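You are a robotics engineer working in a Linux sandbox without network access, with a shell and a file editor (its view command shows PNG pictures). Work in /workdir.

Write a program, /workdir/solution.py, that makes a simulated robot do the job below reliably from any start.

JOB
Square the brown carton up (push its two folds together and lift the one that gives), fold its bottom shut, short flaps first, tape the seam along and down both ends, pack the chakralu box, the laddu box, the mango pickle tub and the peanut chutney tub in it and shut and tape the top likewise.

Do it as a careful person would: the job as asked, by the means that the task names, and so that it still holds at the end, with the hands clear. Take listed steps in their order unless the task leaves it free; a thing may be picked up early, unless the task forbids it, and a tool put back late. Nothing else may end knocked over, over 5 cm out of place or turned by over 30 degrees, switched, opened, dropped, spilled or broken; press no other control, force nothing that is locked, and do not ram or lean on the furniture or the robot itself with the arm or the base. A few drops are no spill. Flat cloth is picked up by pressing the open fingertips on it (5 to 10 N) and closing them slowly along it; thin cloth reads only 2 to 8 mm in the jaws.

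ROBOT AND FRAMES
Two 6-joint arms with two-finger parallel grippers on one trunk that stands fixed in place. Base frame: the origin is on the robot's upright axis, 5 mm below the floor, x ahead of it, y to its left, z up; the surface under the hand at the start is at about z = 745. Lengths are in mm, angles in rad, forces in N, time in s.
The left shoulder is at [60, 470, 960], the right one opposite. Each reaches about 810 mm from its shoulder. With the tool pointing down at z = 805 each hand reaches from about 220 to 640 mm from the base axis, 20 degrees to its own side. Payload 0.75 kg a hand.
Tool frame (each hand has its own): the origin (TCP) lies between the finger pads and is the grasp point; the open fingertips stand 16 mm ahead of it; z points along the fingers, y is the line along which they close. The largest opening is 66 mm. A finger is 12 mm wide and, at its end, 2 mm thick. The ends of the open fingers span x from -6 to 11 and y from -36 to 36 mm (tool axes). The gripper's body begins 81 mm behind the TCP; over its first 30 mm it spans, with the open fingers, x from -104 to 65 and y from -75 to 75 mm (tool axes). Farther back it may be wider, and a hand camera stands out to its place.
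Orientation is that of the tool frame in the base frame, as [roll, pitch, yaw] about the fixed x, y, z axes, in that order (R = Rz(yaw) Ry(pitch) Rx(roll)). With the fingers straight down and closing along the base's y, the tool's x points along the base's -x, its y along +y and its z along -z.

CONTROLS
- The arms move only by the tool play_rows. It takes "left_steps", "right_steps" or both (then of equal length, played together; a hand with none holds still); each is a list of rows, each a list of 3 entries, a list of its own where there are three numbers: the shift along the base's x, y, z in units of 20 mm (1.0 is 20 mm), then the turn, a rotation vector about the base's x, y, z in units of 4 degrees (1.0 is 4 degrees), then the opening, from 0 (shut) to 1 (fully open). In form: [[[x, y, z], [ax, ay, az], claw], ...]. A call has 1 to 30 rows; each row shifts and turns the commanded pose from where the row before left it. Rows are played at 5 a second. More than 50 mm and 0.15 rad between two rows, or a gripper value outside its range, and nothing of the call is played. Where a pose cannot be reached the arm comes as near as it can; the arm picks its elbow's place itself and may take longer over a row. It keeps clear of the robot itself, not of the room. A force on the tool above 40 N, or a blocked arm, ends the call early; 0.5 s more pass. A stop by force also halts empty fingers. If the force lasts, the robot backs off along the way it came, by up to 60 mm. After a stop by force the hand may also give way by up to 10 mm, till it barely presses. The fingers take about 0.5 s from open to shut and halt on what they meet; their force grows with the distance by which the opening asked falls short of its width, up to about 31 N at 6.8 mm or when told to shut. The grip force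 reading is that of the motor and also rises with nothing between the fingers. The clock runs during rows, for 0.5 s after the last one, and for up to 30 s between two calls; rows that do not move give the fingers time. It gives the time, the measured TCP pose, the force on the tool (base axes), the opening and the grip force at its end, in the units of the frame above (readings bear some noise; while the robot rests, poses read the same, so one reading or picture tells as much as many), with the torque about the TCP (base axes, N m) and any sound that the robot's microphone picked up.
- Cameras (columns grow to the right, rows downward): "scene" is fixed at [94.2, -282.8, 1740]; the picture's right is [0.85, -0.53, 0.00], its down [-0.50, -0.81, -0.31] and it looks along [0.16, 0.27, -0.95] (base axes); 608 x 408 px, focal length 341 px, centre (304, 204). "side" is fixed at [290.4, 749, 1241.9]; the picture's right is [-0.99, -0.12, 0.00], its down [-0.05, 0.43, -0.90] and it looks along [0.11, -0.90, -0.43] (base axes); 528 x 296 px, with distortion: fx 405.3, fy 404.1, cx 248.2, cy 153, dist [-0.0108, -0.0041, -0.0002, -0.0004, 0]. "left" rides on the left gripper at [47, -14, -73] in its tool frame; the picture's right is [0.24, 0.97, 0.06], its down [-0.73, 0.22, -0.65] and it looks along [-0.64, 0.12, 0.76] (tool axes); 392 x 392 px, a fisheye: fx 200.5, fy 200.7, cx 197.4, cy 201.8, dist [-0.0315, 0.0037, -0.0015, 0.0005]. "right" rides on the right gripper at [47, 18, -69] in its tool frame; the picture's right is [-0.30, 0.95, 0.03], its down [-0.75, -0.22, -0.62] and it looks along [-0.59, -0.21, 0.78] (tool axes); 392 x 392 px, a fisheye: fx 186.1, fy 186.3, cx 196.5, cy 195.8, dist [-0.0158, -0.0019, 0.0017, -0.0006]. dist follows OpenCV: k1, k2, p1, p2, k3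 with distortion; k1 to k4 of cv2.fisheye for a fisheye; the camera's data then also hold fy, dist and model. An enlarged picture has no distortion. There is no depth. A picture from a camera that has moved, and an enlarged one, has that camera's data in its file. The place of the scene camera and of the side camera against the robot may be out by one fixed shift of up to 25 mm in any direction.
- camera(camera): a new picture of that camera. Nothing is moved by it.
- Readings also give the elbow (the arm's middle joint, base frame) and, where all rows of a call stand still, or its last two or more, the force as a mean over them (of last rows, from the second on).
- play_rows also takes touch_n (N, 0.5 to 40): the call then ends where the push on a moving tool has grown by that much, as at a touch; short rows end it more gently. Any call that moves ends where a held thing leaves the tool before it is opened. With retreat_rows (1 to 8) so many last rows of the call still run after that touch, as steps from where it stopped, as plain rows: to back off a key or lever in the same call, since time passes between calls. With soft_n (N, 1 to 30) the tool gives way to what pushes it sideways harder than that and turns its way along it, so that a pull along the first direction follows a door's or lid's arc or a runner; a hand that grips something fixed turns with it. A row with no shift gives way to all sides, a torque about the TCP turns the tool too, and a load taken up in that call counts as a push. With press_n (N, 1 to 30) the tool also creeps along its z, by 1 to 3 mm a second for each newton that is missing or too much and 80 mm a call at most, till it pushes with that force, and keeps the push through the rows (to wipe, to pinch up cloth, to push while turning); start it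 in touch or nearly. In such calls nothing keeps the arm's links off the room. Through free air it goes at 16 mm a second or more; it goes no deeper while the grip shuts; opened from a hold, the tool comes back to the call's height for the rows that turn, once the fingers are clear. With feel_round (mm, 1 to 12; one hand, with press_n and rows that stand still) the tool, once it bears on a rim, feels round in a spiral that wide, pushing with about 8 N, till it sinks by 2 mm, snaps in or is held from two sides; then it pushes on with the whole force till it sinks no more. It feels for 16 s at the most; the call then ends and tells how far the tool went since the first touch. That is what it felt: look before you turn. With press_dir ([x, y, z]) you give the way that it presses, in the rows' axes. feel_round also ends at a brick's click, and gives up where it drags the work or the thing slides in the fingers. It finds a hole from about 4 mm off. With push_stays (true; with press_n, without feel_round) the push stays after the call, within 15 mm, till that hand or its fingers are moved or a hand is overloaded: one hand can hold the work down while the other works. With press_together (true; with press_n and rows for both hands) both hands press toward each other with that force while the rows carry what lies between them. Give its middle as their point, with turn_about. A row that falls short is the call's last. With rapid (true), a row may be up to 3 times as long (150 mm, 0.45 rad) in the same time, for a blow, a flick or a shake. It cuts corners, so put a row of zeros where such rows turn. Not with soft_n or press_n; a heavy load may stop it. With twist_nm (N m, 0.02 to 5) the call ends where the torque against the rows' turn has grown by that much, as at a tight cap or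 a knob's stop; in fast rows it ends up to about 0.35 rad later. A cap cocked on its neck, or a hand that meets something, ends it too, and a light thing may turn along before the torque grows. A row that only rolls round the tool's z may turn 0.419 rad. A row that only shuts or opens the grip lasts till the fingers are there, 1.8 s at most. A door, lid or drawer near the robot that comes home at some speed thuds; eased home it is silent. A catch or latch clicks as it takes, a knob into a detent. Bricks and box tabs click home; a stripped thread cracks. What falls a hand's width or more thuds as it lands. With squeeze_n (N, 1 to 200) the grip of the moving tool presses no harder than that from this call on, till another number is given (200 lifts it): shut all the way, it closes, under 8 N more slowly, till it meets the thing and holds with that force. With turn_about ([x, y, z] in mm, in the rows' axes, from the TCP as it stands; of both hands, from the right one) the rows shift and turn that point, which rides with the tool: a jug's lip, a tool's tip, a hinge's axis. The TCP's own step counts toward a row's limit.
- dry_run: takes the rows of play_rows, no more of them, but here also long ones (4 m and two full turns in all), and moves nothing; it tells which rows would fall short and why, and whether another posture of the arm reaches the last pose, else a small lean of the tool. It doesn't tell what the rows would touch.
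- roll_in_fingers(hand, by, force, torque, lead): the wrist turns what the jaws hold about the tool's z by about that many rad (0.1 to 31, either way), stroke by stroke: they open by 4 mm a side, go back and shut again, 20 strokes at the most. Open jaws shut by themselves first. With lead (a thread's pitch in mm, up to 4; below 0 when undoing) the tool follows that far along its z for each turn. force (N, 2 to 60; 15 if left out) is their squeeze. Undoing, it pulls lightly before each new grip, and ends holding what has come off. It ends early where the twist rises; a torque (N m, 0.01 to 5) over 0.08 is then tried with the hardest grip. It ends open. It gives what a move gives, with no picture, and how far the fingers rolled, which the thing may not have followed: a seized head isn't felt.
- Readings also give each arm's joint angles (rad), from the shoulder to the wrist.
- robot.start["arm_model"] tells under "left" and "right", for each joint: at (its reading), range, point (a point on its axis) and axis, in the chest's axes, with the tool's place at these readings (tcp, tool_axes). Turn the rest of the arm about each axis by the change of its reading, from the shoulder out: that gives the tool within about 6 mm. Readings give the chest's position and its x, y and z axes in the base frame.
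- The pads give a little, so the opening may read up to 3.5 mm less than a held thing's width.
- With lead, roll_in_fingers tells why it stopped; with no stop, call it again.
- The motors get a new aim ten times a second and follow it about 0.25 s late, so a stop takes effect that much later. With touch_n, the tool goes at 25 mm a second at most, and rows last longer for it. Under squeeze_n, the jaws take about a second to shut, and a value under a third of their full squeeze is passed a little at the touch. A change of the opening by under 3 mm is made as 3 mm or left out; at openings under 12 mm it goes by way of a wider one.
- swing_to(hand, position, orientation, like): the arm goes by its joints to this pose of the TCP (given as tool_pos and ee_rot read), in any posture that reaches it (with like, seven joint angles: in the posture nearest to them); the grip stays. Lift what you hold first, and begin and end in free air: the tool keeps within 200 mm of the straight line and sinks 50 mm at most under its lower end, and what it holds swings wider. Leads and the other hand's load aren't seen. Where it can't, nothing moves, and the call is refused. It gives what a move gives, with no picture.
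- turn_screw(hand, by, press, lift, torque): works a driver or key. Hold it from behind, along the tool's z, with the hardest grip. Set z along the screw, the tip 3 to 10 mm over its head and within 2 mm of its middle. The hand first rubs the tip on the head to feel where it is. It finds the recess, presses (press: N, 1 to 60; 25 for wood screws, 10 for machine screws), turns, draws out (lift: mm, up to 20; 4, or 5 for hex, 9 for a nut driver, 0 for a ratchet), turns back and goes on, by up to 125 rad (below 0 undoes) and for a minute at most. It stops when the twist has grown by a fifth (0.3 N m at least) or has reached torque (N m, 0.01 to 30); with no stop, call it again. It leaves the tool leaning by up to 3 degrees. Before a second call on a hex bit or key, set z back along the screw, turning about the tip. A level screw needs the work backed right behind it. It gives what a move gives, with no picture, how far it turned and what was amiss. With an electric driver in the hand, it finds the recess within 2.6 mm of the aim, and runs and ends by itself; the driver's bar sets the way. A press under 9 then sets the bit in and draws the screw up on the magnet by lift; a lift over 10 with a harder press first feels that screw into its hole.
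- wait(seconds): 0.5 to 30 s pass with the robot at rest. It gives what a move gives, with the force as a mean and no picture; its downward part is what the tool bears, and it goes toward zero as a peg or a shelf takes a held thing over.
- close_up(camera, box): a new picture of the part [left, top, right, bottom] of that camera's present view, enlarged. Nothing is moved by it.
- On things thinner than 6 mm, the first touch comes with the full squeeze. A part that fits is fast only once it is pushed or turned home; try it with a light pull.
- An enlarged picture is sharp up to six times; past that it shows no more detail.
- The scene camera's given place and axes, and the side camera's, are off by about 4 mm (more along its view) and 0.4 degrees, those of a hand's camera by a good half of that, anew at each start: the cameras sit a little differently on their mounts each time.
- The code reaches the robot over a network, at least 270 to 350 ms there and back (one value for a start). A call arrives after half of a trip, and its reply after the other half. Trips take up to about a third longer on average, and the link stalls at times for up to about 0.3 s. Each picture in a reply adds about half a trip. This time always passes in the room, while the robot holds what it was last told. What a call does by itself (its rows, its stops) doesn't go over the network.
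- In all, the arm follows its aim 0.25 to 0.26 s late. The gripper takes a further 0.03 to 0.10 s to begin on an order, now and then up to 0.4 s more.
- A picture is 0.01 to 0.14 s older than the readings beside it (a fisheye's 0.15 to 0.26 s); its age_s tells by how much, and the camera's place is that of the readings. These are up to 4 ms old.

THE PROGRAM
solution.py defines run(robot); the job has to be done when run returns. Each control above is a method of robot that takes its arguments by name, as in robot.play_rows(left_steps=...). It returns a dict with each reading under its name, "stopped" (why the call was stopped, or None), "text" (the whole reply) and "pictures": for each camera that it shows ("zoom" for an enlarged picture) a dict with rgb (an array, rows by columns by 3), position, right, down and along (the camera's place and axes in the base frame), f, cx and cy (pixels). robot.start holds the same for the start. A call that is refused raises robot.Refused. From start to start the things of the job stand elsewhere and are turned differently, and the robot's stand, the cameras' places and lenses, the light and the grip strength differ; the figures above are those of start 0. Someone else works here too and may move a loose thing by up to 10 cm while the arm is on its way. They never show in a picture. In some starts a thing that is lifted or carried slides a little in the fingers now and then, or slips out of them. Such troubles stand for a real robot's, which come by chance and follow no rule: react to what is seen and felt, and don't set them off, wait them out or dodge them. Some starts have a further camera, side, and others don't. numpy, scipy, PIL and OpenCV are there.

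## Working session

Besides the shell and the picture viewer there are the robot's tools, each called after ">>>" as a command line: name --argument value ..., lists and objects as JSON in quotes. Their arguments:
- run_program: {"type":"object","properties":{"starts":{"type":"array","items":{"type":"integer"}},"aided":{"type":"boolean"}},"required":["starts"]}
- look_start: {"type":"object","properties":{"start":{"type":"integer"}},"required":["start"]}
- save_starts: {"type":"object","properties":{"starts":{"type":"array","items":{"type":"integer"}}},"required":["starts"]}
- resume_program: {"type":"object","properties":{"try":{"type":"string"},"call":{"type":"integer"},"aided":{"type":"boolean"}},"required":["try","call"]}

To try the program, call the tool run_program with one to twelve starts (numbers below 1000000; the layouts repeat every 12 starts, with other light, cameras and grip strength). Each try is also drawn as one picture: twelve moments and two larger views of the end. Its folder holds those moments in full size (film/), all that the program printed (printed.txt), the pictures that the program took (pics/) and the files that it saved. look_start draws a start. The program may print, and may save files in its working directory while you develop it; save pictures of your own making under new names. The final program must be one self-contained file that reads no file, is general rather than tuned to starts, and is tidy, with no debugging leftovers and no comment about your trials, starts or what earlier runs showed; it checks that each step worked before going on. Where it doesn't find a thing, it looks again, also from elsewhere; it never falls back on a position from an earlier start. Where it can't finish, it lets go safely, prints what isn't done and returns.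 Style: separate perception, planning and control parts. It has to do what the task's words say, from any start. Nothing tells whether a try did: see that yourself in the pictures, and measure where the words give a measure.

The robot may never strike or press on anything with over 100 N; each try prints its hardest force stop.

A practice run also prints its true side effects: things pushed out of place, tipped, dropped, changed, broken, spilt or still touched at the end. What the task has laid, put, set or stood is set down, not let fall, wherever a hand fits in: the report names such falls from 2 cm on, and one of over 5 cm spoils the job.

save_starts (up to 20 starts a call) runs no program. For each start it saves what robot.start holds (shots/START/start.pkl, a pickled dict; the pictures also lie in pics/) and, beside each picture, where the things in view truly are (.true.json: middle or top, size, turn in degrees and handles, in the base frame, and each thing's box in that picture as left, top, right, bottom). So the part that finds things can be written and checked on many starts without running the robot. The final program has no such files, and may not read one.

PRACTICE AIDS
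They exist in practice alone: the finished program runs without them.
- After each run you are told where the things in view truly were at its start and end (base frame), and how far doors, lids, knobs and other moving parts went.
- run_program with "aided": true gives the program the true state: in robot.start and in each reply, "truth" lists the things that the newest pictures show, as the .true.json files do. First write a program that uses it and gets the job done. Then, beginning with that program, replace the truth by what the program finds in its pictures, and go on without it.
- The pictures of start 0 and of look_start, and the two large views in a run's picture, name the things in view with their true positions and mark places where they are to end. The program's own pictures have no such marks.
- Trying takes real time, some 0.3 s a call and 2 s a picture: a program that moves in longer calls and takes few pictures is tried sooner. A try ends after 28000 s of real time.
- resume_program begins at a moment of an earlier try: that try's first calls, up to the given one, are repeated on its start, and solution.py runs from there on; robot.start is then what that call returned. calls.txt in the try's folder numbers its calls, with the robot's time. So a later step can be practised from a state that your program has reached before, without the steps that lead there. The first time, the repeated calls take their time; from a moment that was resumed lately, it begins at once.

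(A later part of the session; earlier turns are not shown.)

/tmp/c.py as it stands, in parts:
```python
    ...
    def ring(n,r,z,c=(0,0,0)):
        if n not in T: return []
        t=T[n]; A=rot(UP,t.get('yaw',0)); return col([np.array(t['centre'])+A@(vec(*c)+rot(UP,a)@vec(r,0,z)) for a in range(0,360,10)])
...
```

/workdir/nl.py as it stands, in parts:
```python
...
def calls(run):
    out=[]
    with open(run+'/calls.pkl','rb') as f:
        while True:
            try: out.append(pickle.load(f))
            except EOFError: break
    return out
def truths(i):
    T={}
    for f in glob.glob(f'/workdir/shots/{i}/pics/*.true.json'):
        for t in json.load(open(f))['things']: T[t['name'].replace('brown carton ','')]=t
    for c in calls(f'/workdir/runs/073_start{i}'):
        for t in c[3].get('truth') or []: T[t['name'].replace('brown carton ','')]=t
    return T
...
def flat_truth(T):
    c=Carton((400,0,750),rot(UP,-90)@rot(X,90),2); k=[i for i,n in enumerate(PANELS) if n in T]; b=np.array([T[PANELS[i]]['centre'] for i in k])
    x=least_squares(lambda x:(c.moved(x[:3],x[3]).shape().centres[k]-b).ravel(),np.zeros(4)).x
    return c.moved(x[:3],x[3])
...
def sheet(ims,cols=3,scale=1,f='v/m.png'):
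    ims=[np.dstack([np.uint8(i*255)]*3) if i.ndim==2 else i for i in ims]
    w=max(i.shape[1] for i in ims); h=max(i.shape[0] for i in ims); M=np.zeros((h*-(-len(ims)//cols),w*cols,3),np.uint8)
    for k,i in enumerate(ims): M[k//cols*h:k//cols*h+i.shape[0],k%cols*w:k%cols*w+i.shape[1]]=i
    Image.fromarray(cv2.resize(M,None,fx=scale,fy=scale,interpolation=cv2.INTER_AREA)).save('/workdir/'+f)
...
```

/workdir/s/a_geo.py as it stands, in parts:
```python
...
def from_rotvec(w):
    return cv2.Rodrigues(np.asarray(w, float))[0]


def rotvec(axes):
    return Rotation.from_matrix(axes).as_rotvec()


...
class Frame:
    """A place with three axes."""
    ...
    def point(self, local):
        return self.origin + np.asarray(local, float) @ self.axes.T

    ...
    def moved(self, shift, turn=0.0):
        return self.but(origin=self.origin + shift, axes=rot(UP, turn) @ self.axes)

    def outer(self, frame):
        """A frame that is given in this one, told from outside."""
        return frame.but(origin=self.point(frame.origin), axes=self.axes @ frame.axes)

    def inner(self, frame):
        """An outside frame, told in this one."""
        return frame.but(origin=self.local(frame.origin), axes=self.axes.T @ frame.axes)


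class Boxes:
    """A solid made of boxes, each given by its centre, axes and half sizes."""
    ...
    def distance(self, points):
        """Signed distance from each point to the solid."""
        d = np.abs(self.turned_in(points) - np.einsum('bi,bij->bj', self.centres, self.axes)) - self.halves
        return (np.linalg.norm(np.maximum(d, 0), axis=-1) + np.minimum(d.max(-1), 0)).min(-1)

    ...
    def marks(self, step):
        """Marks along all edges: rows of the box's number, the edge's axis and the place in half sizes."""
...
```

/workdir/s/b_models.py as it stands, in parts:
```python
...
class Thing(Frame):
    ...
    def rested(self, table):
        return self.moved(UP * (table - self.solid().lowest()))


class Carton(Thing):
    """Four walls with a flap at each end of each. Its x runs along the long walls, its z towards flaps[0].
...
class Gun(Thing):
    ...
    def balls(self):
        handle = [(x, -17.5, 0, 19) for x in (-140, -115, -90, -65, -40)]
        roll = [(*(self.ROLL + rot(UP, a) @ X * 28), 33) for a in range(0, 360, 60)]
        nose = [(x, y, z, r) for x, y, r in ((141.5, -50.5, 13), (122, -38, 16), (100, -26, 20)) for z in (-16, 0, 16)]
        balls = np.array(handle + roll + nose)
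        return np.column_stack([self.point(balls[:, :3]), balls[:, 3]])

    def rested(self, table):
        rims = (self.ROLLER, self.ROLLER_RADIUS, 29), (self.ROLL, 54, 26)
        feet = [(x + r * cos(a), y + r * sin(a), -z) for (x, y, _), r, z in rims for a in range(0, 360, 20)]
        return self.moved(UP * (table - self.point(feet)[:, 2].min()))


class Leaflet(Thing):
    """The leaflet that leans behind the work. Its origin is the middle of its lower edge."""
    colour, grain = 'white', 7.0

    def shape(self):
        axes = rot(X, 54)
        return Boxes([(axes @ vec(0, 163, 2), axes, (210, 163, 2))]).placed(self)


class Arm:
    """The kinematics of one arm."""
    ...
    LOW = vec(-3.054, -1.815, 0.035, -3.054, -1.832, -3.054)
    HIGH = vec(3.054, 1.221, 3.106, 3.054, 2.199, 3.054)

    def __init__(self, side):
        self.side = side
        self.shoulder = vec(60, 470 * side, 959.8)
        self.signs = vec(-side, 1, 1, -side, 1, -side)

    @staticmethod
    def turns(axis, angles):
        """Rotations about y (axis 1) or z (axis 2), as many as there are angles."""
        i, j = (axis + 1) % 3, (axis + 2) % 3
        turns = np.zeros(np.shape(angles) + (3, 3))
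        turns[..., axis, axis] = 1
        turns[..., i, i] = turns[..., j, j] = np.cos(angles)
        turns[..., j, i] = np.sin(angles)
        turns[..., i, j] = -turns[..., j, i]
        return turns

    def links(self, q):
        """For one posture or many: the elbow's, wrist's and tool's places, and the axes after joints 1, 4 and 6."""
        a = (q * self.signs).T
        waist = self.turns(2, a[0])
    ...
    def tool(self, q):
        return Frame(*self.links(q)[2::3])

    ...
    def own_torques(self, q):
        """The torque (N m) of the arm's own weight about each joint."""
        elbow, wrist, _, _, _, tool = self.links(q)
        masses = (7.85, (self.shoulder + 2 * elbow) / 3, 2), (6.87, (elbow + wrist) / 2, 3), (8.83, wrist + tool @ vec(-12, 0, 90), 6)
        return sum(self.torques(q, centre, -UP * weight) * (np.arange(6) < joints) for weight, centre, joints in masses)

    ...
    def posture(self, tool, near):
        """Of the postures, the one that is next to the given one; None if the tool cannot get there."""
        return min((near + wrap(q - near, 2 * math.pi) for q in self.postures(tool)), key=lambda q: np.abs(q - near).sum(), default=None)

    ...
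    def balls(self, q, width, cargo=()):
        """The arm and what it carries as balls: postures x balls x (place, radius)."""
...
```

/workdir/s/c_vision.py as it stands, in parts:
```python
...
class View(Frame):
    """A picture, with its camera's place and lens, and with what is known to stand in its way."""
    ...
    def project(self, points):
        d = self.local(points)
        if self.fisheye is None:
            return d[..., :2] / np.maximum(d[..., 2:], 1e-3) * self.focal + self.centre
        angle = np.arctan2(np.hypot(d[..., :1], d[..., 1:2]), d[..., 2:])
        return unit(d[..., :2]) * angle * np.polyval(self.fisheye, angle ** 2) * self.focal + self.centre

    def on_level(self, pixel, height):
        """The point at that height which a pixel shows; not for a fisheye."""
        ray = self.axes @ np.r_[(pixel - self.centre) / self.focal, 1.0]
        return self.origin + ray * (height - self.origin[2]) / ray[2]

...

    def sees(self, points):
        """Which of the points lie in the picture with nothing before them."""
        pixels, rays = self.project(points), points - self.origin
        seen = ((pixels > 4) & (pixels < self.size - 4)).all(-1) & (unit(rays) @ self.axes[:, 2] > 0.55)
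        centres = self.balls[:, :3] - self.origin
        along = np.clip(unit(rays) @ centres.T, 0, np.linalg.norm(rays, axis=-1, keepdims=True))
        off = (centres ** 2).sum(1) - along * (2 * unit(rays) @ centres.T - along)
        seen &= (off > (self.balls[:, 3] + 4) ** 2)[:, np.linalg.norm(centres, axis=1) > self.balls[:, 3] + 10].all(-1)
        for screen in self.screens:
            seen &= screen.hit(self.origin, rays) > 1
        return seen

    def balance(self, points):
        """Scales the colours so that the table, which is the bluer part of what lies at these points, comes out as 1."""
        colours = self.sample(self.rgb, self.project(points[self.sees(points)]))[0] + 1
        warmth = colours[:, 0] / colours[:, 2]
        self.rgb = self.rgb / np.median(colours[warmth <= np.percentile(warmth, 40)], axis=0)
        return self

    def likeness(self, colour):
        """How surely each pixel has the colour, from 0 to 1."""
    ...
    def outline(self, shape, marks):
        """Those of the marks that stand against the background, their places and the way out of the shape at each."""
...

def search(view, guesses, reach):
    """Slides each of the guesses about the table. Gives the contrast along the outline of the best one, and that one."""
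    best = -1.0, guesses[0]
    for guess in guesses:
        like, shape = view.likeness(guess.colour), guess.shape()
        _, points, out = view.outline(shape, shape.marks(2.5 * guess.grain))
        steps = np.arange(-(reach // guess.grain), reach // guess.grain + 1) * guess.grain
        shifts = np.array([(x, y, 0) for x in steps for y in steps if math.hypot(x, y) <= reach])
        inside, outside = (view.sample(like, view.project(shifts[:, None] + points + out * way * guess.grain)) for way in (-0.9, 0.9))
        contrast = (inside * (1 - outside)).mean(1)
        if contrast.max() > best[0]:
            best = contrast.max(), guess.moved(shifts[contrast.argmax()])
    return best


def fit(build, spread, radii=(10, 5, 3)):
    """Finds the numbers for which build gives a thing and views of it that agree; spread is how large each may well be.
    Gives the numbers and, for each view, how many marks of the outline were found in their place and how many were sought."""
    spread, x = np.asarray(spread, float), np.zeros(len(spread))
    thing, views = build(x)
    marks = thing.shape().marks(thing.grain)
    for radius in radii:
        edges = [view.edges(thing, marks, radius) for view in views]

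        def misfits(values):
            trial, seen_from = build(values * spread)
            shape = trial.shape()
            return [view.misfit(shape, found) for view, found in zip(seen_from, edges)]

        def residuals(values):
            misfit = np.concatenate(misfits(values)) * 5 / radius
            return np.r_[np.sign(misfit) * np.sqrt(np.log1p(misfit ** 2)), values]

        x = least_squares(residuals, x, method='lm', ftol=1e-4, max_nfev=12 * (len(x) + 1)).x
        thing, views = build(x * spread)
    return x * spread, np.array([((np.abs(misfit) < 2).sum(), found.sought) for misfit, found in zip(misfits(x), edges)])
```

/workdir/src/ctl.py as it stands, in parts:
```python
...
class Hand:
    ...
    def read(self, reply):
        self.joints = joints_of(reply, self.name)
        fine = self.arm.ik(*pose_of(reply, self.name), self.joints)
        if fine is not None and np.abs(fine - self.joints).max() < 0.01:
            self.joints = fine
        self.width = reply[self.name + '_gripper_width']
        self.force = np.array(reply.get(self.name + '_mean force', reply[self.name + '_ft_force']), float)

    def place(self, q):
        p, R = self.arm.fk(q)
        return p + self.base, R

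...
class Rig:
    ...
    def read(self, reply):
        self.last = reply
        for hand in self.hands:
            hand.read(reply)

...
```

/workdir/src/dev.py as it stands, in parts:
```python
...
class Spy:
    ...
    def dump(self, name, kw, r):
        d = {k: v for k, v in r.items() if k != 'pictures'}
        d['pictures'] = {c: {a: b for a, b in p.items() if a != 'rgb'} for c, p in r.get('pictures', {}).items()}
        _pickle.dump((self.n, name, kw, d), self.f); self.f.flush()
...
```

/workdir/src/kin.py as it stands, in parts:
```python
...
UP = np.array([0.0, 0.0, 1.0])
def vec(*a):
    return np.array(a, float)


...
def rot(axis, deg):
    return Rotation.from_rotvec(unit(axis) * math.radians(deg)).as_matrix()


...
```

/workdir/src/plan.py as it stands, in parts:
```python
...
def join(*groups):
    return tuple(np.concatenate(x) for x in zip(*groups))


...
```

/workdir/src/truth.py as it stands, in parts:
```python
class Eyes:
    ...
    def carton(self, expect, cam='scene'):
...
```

View /workdir/v/m.png

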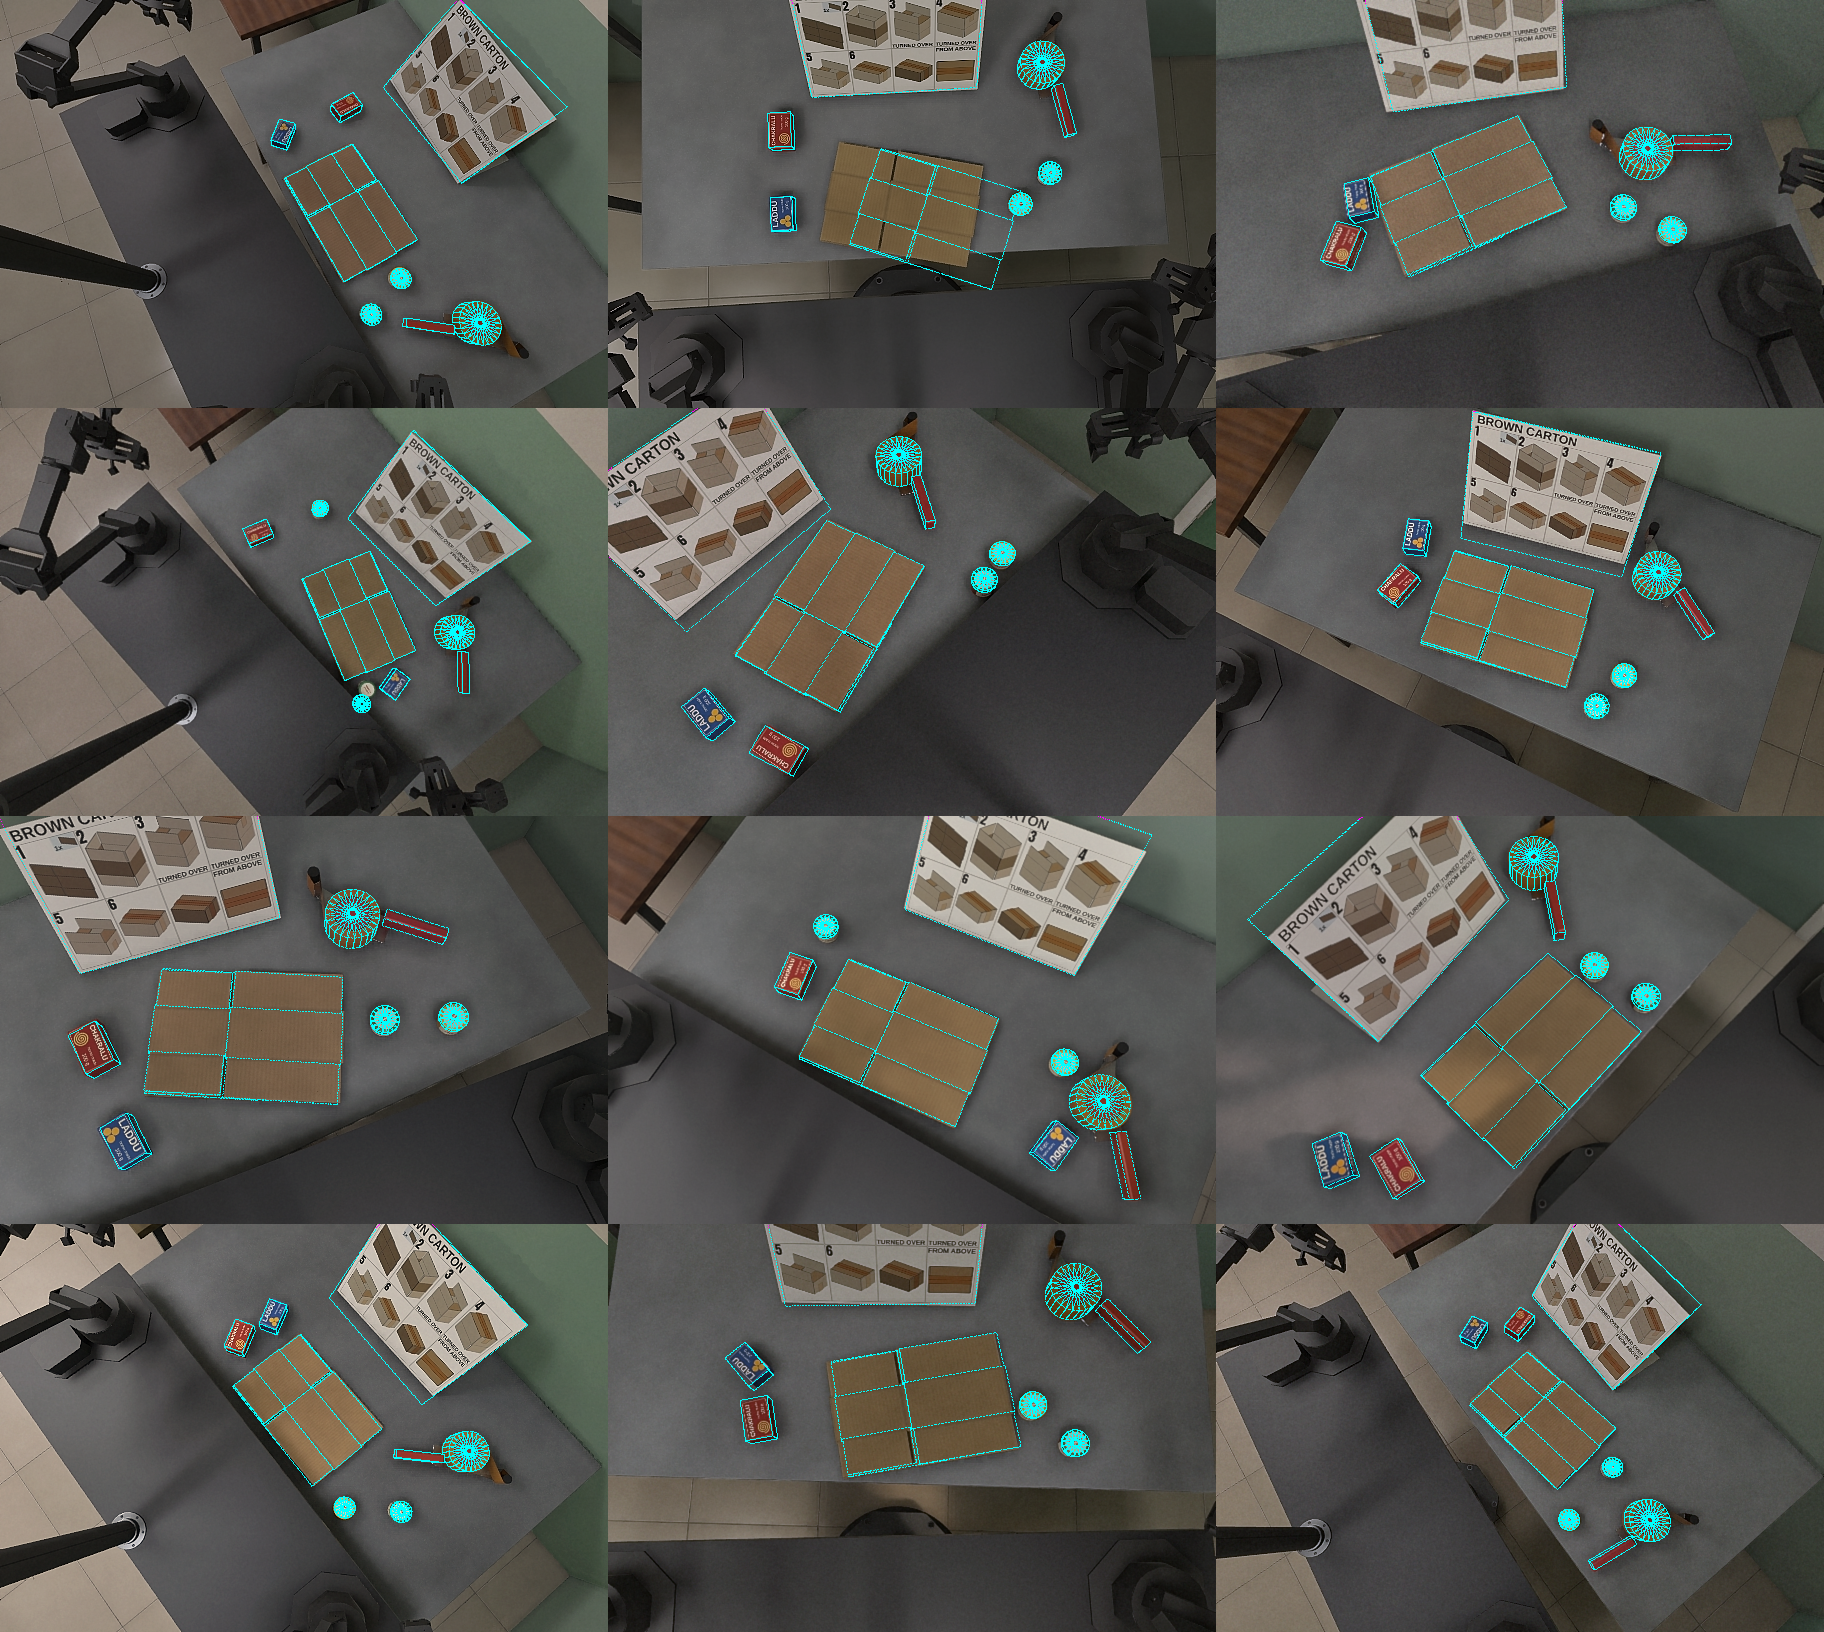

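```bash
cd /workdir && python3 - <<'E'
import re
p='s/c_vision.py'; s=open(p).read()
a=s.index('def search('); b=s.index('def fit(')
s=s[:a]+'''def search(view, guesses, reach):
    """Slides each of the guesses so far about the table, and gives the one with the most contrast along its outline."""
    like, grain = view.likeness(guesses[0].colour), guesses[0].grain
    count = int(reach / grain)
    grid = np.mgrid[-count:count + 1, -count:count + 1, :1].reshape(3, -1).T * grain
    for screen in view.screens:
        grid = grid[(screen.distance(guesses[0].origin + grid) > 10) | ~grid.any(1)]
    best = -1.0, None
    for guess in guesses:
        shape = guess.shape()
        _, points, out = view.outline(shape, shape.marks(2.5 * grain))
        inside, outside = points - 0.9 * grain * out, points + 0.9 * grain * out
        shifts = grid
        for stride, keep in ((1 + len(points) // 14, 400), (1, 1)):
            within, without = (view.sample(like, view.project(shifts[:, None] + ring[::stride])) for ring in (inside, outside))
            contrast = (within * (1.2 - without)).mean(1)
            shifts = shifts[np.argsort(-contrast)[:keep]]
        if contrast.max() > best[0]:
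            best = contrast.max(), guess.moved(shifts[0])
    return best[1]


'''+s[b:]
a=s.index('    @staticmethod\n    def sample'); b=s.index('    def sees')
s=s[:a]+'''    @staticmethod
    def sample(image, pixels):
        """The image's values at rows of pixels."""
        parts = np.array_split(np.float32(pixels - 0.5), 1 + len(pixels) // 30000)
        return np.concatenate([cv2.remap(image, part, None, cv2.INTER_LINEAR, borderMode=cv2.BORDER_REPLICATE) for part in parts])

'''+s[b:]
s=s.replace("self.project(points[self.sees(points)]))[0] + 1","self.project(points[None, self.sees(points)]))[0] + 1")
a=s.index('    def on_level'); b=s.index('    @staticmethod\n    def sample'); s=s[:a]+s[b:]
s+='''

class Calibration:
    """How an arm and its camera truly stand against what is read: offsets of the joints, of the base and of the camera."""
    SPREAD = [0.3, 0.6, 0.6, 1.5, 2.0, 2.5] + [3.0] * 3 + [3.0] * 3 + [0.25] * 3

    def __init__(self, arm, mount):
        self.arm, self.mount, self.values = arm, mount, np.zeros(len(self.SPREAD))

    @property
    def offsets(self):
        return np.radians(self.values[:6])

    @property
    def base(self):
        return self.values[6:9]

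    def camera(self, joints):
        return self.arm.tool(joints + self.offsets).moved(self.base).outer(nudged(self.mount, self.values[9:]))


def nudged(frame, values):
    """The frame, shifted by the first three of the values and turned by the others."""
    return frame.but(origin=frame.origin + values[:3], axes=from_rotvec(np.radians(values[3:])) @ frame.axes)


def seen_from(view, camera):
    return view.but(origin=camera.origin, axes=camera.axes)


def calibrate(carton, scene, shots):
    """From views of the flat carton: its place, the scene camera's offsets and the values of each arm's calibration.
    The shots are lists of (joint readings, view), one for each calibration."""
    spreads = [[15, 15, 15, 3], [15] * 3 + [0.4] * 3] + [Calibration.SPREAD] * len(shots)

    def unpack(x):
        place, offsets, *values = np.split(x, np.cumsum([len(spread) for spread in spreads[:-1]]))
        return carton.moved(place[:3], place[3]), offsets, values

    def build(x):
        thing, offsets, values = unpack(x)
        return thing, [nudged(scene, offsets)] + [seen_from(view, arm.but(values=own).camera(joints))
                                                  for arm, own in zip(shots, values) for joints, view in shots[arm]]

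    x, counts = fit(build, np.concatenate(spreads), radii=(35, 22, 12, 6, 3))
    return unpack(x), counts
'''
open(p,'w').write(s)
p='s/b_models.py'; s=open(p).read()
s=s.replace("axes = rot(X, 54)\n        return Boxes([(axes @ vec(0, 163, 2), axes, (210, 163, 2))])","axes = rot(X, self.tilt)\n        return Boxes([(axes @ vec(0, 148.5, 1), axes, (210, 148.5, 1))])").replace("'white', 7.0","'white', 7.0\n    tilt = 62.0")
open(p,'w').write(s)
E
cat >> nl.py <<'E'
GRID=np.array([(x,y,740.) for x in range(320,640,15) for y in range(-500,450,15)])
def readq(r,h):
    A=Arm(1 if h=='left' else -1); q=np.delete(np.array(r[h+'_joint angles'],float),2)
    return A.posture(Frame(r[h+'_tool_pos'],Rotation.from_euler('xyz',r[h+'_ee_rot']).as_matrix()),q)
def pictures(run):
    "(call number, camera, picture, last readings, last truth) of each picture that the program took"
    fs=[f for f in sorted(glob.glob(run+'/pics/*.png'),key=lambda f:int(os.path.basename(f).split('_')[0])) if '/000_' not in f]; out=[]
    for n,name,kw,r in calls(run):
        if 'left_tool_pos' in r: last=r
        if name in('camera','close_up'):
            p=dict(next(iter(r['pictures'].values())),file=fs[len(out)]); out.append((n,kw['camera'],p,last,{t['name'].replace('brown carton ',''):t for t in r.get('truth') or []}))
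    return out
def view_of(p): return View(dict(p,rgb=np.array(Image.open(p['file']).convert('RGB'))))
E
cat > t2.py <<'E'
from nl import *
res={}
for i in (0,2,3,4,6,7,9,11):
    run=f'runs/073_start{i}'; T=truths(i); P=pictures(run); st=calls(run)[0][3]; tc=flat_truth(T); t0=time.time()
    sc=view_of([p for p in P if p[1]=='scene'][-1][2]).balance(GRID)
    g=Carton((430,-50,0),rot(UP,-90)@rot(X,90),2).rested(745); c=search(sc,[g.moved(0,a) for a in range(-45,46,3)],200)
    shots={}; extra={}
    for h,s in(('left',1),('right',-1)):
        A=Arm(s); v0=View(dict(st['pictures'][h],rgb=np.zeros((2,2,3)))); cal=Calibration(A,A.tool(readq(st,h)).inner(Frame(v0.origin,v0.axes))); L=[]
        for p in [p for p in P if p[1]==h]:
            v=view_of(p[2]); q=readq(p[3],h); v.balls=A.balls(q,66)[0]; v.balance(GRID); v.balls=v.balls[:0]; L.append((q,v))
        shots[cal]=L[:int(sys.argv[1])] if len(sys.argv)>1 else L[:14]; extra[cal]=L[14:]
    (c,off,vals),counts=calibrate(c,sc,shots)
    print(i,'%.0fs'%(time.time()-t0),'carton err',c.origin-tc.origin,'%.2f'%(c.yaw-tc.yaw),'scene',off,'fit %.2f min %.2f'%(counts[:,0].sum()/counts[:,1].sum(),(counts[:,0]/counts[:,1]).min()))
    for cal,v in zip(shots,vals): cal.values=v; print('    ',v)
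    res[i]=(c,off,[(cal,[q for q,_ in L]) for cal,L in extra.items()])
pickle.dump(res,open('/tmp/cal%s.pkl'%''.join(sys.argv[1:]),'wb'))
E
python3 t2.py
```

```text
Traceback (most recent call last):
  File "/workdir/t2.py", line 13, in <module>
    (c,off,vals),counts=calibrate(c,sc,shots)
                        ~~~~~~~~~^^^^^^^^^^^^
  File "/workdir/s/c_vision.py", line 199, in calibrate
    x, counts = fit(build, np.concatenate(spreads), radii=(35, 22, 12, 6, 3))
                ~~~^^^^^^^^^^^^^^^^^^^^^^^^^^^^^^^^^^^^^^^^^^^^^^^^^^^^^^^^^^
  File "/workdir/s/c_vision.py", line 138, in fit
    thing, views = build(x)
                   ~~~~~^^^
  File "/workdir/s/c_vision.py", line 196, in build
    return thing, [nudged(scene, offsets)] + [seen_from(view, arm.but(values=own).camera(joints))
                                                              ^^^^^^^
AttributeError: 'Calibration' object has no attribute 'but'
```

```bash
cd /workdir && python3 - <<'E'
p='s/c_vision.py'; s=open(p).read()
a=s.index('class Calibration'); b=s.index('def nudged')
s=s[:a]+'''class Calibration:
    """How an arm and its camera truly stand against what is read: offsets of the joints, of the base and of the camera."""
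    SPREAD = [0.3, 0.6, 0.6, 1.5, 2.0, 2.5] + [3.0] * 3 + [3.0] * 3 + [0.25] * 3

    def __init__(self, arm, mount, values=(0.0,) * len(SPREAD)):
        self.arm, self.mount = arm, mount
        self.offsets, self.base, self.lens = np.radians(values[:6]), vec(*values[6:9]), nudged(mount, values[9:])

    def camera(self, joints):
        return nudged(self.arm.tool(joints + self.offsets).outer(self.lens), (*self.base, 0, 0, 0))


'''+s[b:]
a=s.index('def calibrate(')
s=s[:a]+'''def calibrate(carton, scene, shots):
    """From views of the flat carton: its place, the scene camera's offsets and each arm's calibration.
    The shots are a list of (joint readings, view) for each calibration that is to be made."""
    spreads = [[15, 15, 15, 3], [15] * 3 + [0.4] * 3] + [Calibration.SPREAD] * len(shots)

    def unpack(x):
        place, offsets, *values = np.split(x, np.cumsum([len(spread) for spread in spreads[:-1]]))
        return carton.moved(place[:3], place[3]), offsets, [Calibration(old.arm, old.mount, own) for old, own in zip(shots, values)]

    def build(x):
        thing, offsets, arms = unpack(x)
        return thing, [nudged(scene, offsets)] + [seen_from(view, arm.camera(joints))
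                                                  for arm, own in zip(arms, shots.values()) for joints, view in own]

    x, counts = fit(build, np.concatenate(spreads), radii=(35, 22, 12, 6, 3))
    return unpack(x), counts
'''
open(p,'w').write(s)
s=open('t2.py').read()
s=s.replace("for cal,v in zip(shots,vals): cal.values=v; print('    ',v)","for v in vals: len(sys.argv)>1 or print('    ',np.degrees(v.offsets),v.base,v.lens.origin-v.mount.origin,np.degrees(rotvec(v.lens.axes@v.mount.axes.T)))").replace("[(cal,[q for q,_ in L]) for cal,L in extra.items()]","vals")
open('t2.py','w').write(s)
E
python3 t2.py
```

```text
0 4s carton err [ 2.3  0.6 -0.1] -0.47 scene [-17.6   4.4 -16.5   0.1  -0.5  -0.3] fit 0.78 min 0.00
     [-0.8  0.1  0.4  1.9 -2.1  8.7] [-2.7  0.8  2.1] [-1.6  1.9  1.8] [-0.5 -0.5 -0.1]
     [-1.1 -0.2 -0.4  3.1  1.5  2.9] [ 3.7 -1.  -1.4] [ 4.7  1.5 -1.9] [-0.1  0.   0. ]
2 3s carton err [-0.1 -1.5 -0.8] -0.09 scene [-14.8   0.7 -20.5   0.1  -0.4   0.3] fit 0.80 min 0.68
     [-0.6 -0.2  0.7  1.6 -0.  -2. ] [ 2.3 -1.5  1.1] [-4.4  4.6  5.6] [-0.1  0.2  0. ]
     [-0.5 -0.2  0.6  0.2 -0.2  4. ] [-1.2  1.3 -0.1] [ 1.1  3.6 -5.5] [-0.1 -0.2  0. ]
3 4s carton err [ 2.5 -0.5  1. ] -0.23 scene [-11.4  -0.7 -10.8   0.4  -0.5  -0.2] fit 0.81 min 0.69
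     [-0.3  0.1 -0.3  1.  -0.7 -0. ] [-1.9  0.2  0.6] [ 1.8 -0.7  1.6] [-0.1  0.   0. ]
     [-0.6 -0.1 -0.2  1.4  0.8 -2.2] [ 2.5 -0.4  0.2] [ 0.2  4.7 -3.3] [-0.  -0.2 -0.1]
4 3s carton err [-4.3  0.6 -0.1] 0.10 scene [-11.8 -13.2  -5.5   0.5   0.4   0.2] fit 0.79 min 0.64
     [-0.2  0.   0.3 -0.1  1.6 -0.9] [ 2.2 -0.4  1. ] [ 3.8 -2.6 -3.6] [-0.   0.2  0. ]
     [-0.1 -0.5  0.7 -0.1  0.2  0.6] [-1.   1.  -0.5] [-2.2  2.2  2.3] [ 0.  -0.1 -0. ]
6 3s carton err [-0.7 -2.   1.8] -0.20 scene [ -1.3   7.3 -11.2   0.4  -1.1  -0.4] fit 0.79 min 0.68
     [ 0.2 -0.1 -0.3 -0.2  0.8  3.1] [ 0.9 -1.6 -0.2] [-2.3  1.7 -1.6] [-0.2 -0.1 -0. ]
     [ 0.5  0.4 -0.6 -2.2  1.1 -1.3] [-1.5  0.9  0.6] [ 1.1  4.  -1. ] [-0.1  0.  -0. ]
7 4s carton err [ 0.9 -1.3  1.2] 0.05 scene [-10.6 -17.4 -12.5   0.3  -0.6   0.4] fit 0.82 min 0.72
     [ 0.2 -0.1  0.1 -0.5  0.4 -3.5] [ 3.  -2.   1.1] [-0.3 -0.2  1.6] [ 0.1 -0.1  0. ]
     [ 0.5  0.3 -0.2 -3.1  0.4 -2. ] [-2.4  3.1 -0.4] [-1.6  2.8  0.3] [-0. -0. -0.]
9 4s carton err [7.4 2.7 1.8] 0.40 scene [ 10.9   7.9 -13.7   0.3  -0.2   0.8] fit 0.81 min 0.68
     [ 0.1 -0.2  0.3 -1.6 -1.4 -4. ] [ 0.  -0.2  0.9] [-0.9  0.   2.2] [-0.1  0.1  0. ]
     [-0.3 -0.3 -0.   2.1 -2.5 -0.9] [-1.  -0.6 -0. ] [-2.5 -0.7  4.2] [ 0.3 -0.1 -0. ]
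11 3s carton err [5.3 0.8 1. ] 0.10 scene [ 4.9 -4.4 -9.8 -0.1 -0.6  0. ] fit 0.79 min 0.60
     [-0.1  0.1 -0.2  0.1 -1.2 -3.7] [-0.9  0.6  0.6] [1.7 0.  0.3] [ 0.1 -0.1  0. ]
     [-0.1 -0.1 -0.2  0.6 -1.   1.2] [ 0.3 -0.1 -0.1] [ 1.   1.  -1.6] [-0.   0.2  0. ]
```

```bash
cd /workdir && cat > t3.py <<'E'
from nl import *
res=pickle.load(open('/tmp/cal.pkl','rb')); ims=[]
for i,(c,off,cals) in res.items():
    P=pictures(f'runs/073_start{i}')
    for h,cal in zip(('left','right'),cals):
        D=[]
        for p in [p for p in P if p[1]==h][:14]:
            v=view_of(p[2]); q=readq(p[3],h); v.balls=cal.arm.balls(q,66)[0]; v.balance(GRID); v.balls=v.balls[:0]; v=seen_from(v,cal.camera(q))
            x,n=fit(lambda x:(c,[nudged(v,x)]),[20]*3+[5]*3,(20,10,5,3,3))
            tool=cal.arm.tool(q+cal.offsets).moved(cal.base); t2=nudged(v,x).outer(v.inner(tool))
            D.append(np.r_[t2.origin-tool.origin,x[3:]@tool.axes,n[0,0]/n[0,1],cal.arm.own_torques(q)[3:]*10])
        D=np.array(D); print(i,h,D.std(0)[:6])
        if i==0 and h=='left': print(D)
        tips=[tool.point((x,s*33,16)) for x in(-6,6) for s in(-1,1)]
        im=cv2.resize(np.clip(v.rgb*150,0,255).astype(np.uint8),None,fx=2,fy=2)
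        for u in v.project(np.array(tips)): cv2.circle(im,tuple(np.int32(2*u)),2,(255,0,0),-1)
        ims.append(im[220:400,210:590])
sheet(ims,4)
E
python3 t3.py
```

```text
0 left [4.7 3.6 1.6 1.6 1.  1. ]
[[ -1.7   0.8  -1.4  -0.3  -0.2  -0.1   0.8   3.3  -0.4  -0.4]
 [  0.8  -1.5   0.4  -0.1   0.1  -0.1   0.7  -5.2  -1.9   0.7]
 [-18.6  12.9  -6.   -6.   -3.8   3.8   0.1  -4.8  -5.4   0.5]
 [ -0.1  -0.9  -0.    0.   -0.1  -0.    0.8  -5.9  -2.8  -0.4]
 [ -1.3  -2.3   0.7   0.1  -0.3   0.3   0.7  -2.1   1.5   0.1]
 [ -2.   -0.2  -0.5   0.6  -0.1   0.2   0.8  -0.7   2.9   0.2]
 [ -1.5  -0.9   0.2   0.2   0.4   0.3   0.8   2.3   1.9  -0.1]
 [ -0.1  -1.4   0.1   0.1  -0.2   0.    0.7   1.4   3.7  -0.1]
 [  0.4   0.7  -0.2  -0.   -0.    0.    0.9   1.5  -0.5  -0.6]
 [ -1.2   0.5  -0.8  -0.2   0.3  -0.1   0.9   5.2  -4.2  -0.4]
 [  0.6  -1.6   0.3  -0.   -0.3  -0.1   0.8  -6.    2.8  -0.4]
 [  0.2   0.8  -0.1  -0.1   0.1  -0.    0.8  -0.4   7.1  -0.4]
 [ -1.1   0.2  -1.    0.2  -0.1   0.3   0.9  -1.5   5.9   0.7]
 [ -1.2   0.6  -0.8  -0.3   0.3  -0.1   0.9   5.1   4.2  -0.4]]
0 right [2.5 1.3 3.8 0.5 0.9 0.3]
2 left [6.9 1.  6.1 0.6 1.9 0.5]
2 right [7.1 3.3 6.6 0.5 1.4 0.3]
3 left [0.3 0.8 0.4 0.1 0.1 0.1]
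3 right [0.9 1.8 1.  0.2 0.4 0.3]
4 left [1.9 2.3 1.3 0.3 0.5 0.3]
4 right [0.9 1.  0.3 0.1 0.2 0.2]
6 left [8.6 2.1 4.  0.4 1.6 0.8]
6 right [5.5 2.4 5.4 0.3 1.2 1.5]
7 left [1.2 3.7 2.6 0.2 0.8 0.3]
7 right [4.  3.1 0.5 0.3 0.8 0.2]
9 left [1.8 0.9 0.5 0.2 0.4 0.2]
9 right [1.2 1.  0.8 0.2 0.3 0.2]
11 left [5.1 2.4 3.5 0.4 0.6 1.5]
11 right [1.3 1.7 3.6 0.3 0.7 0.2]
```

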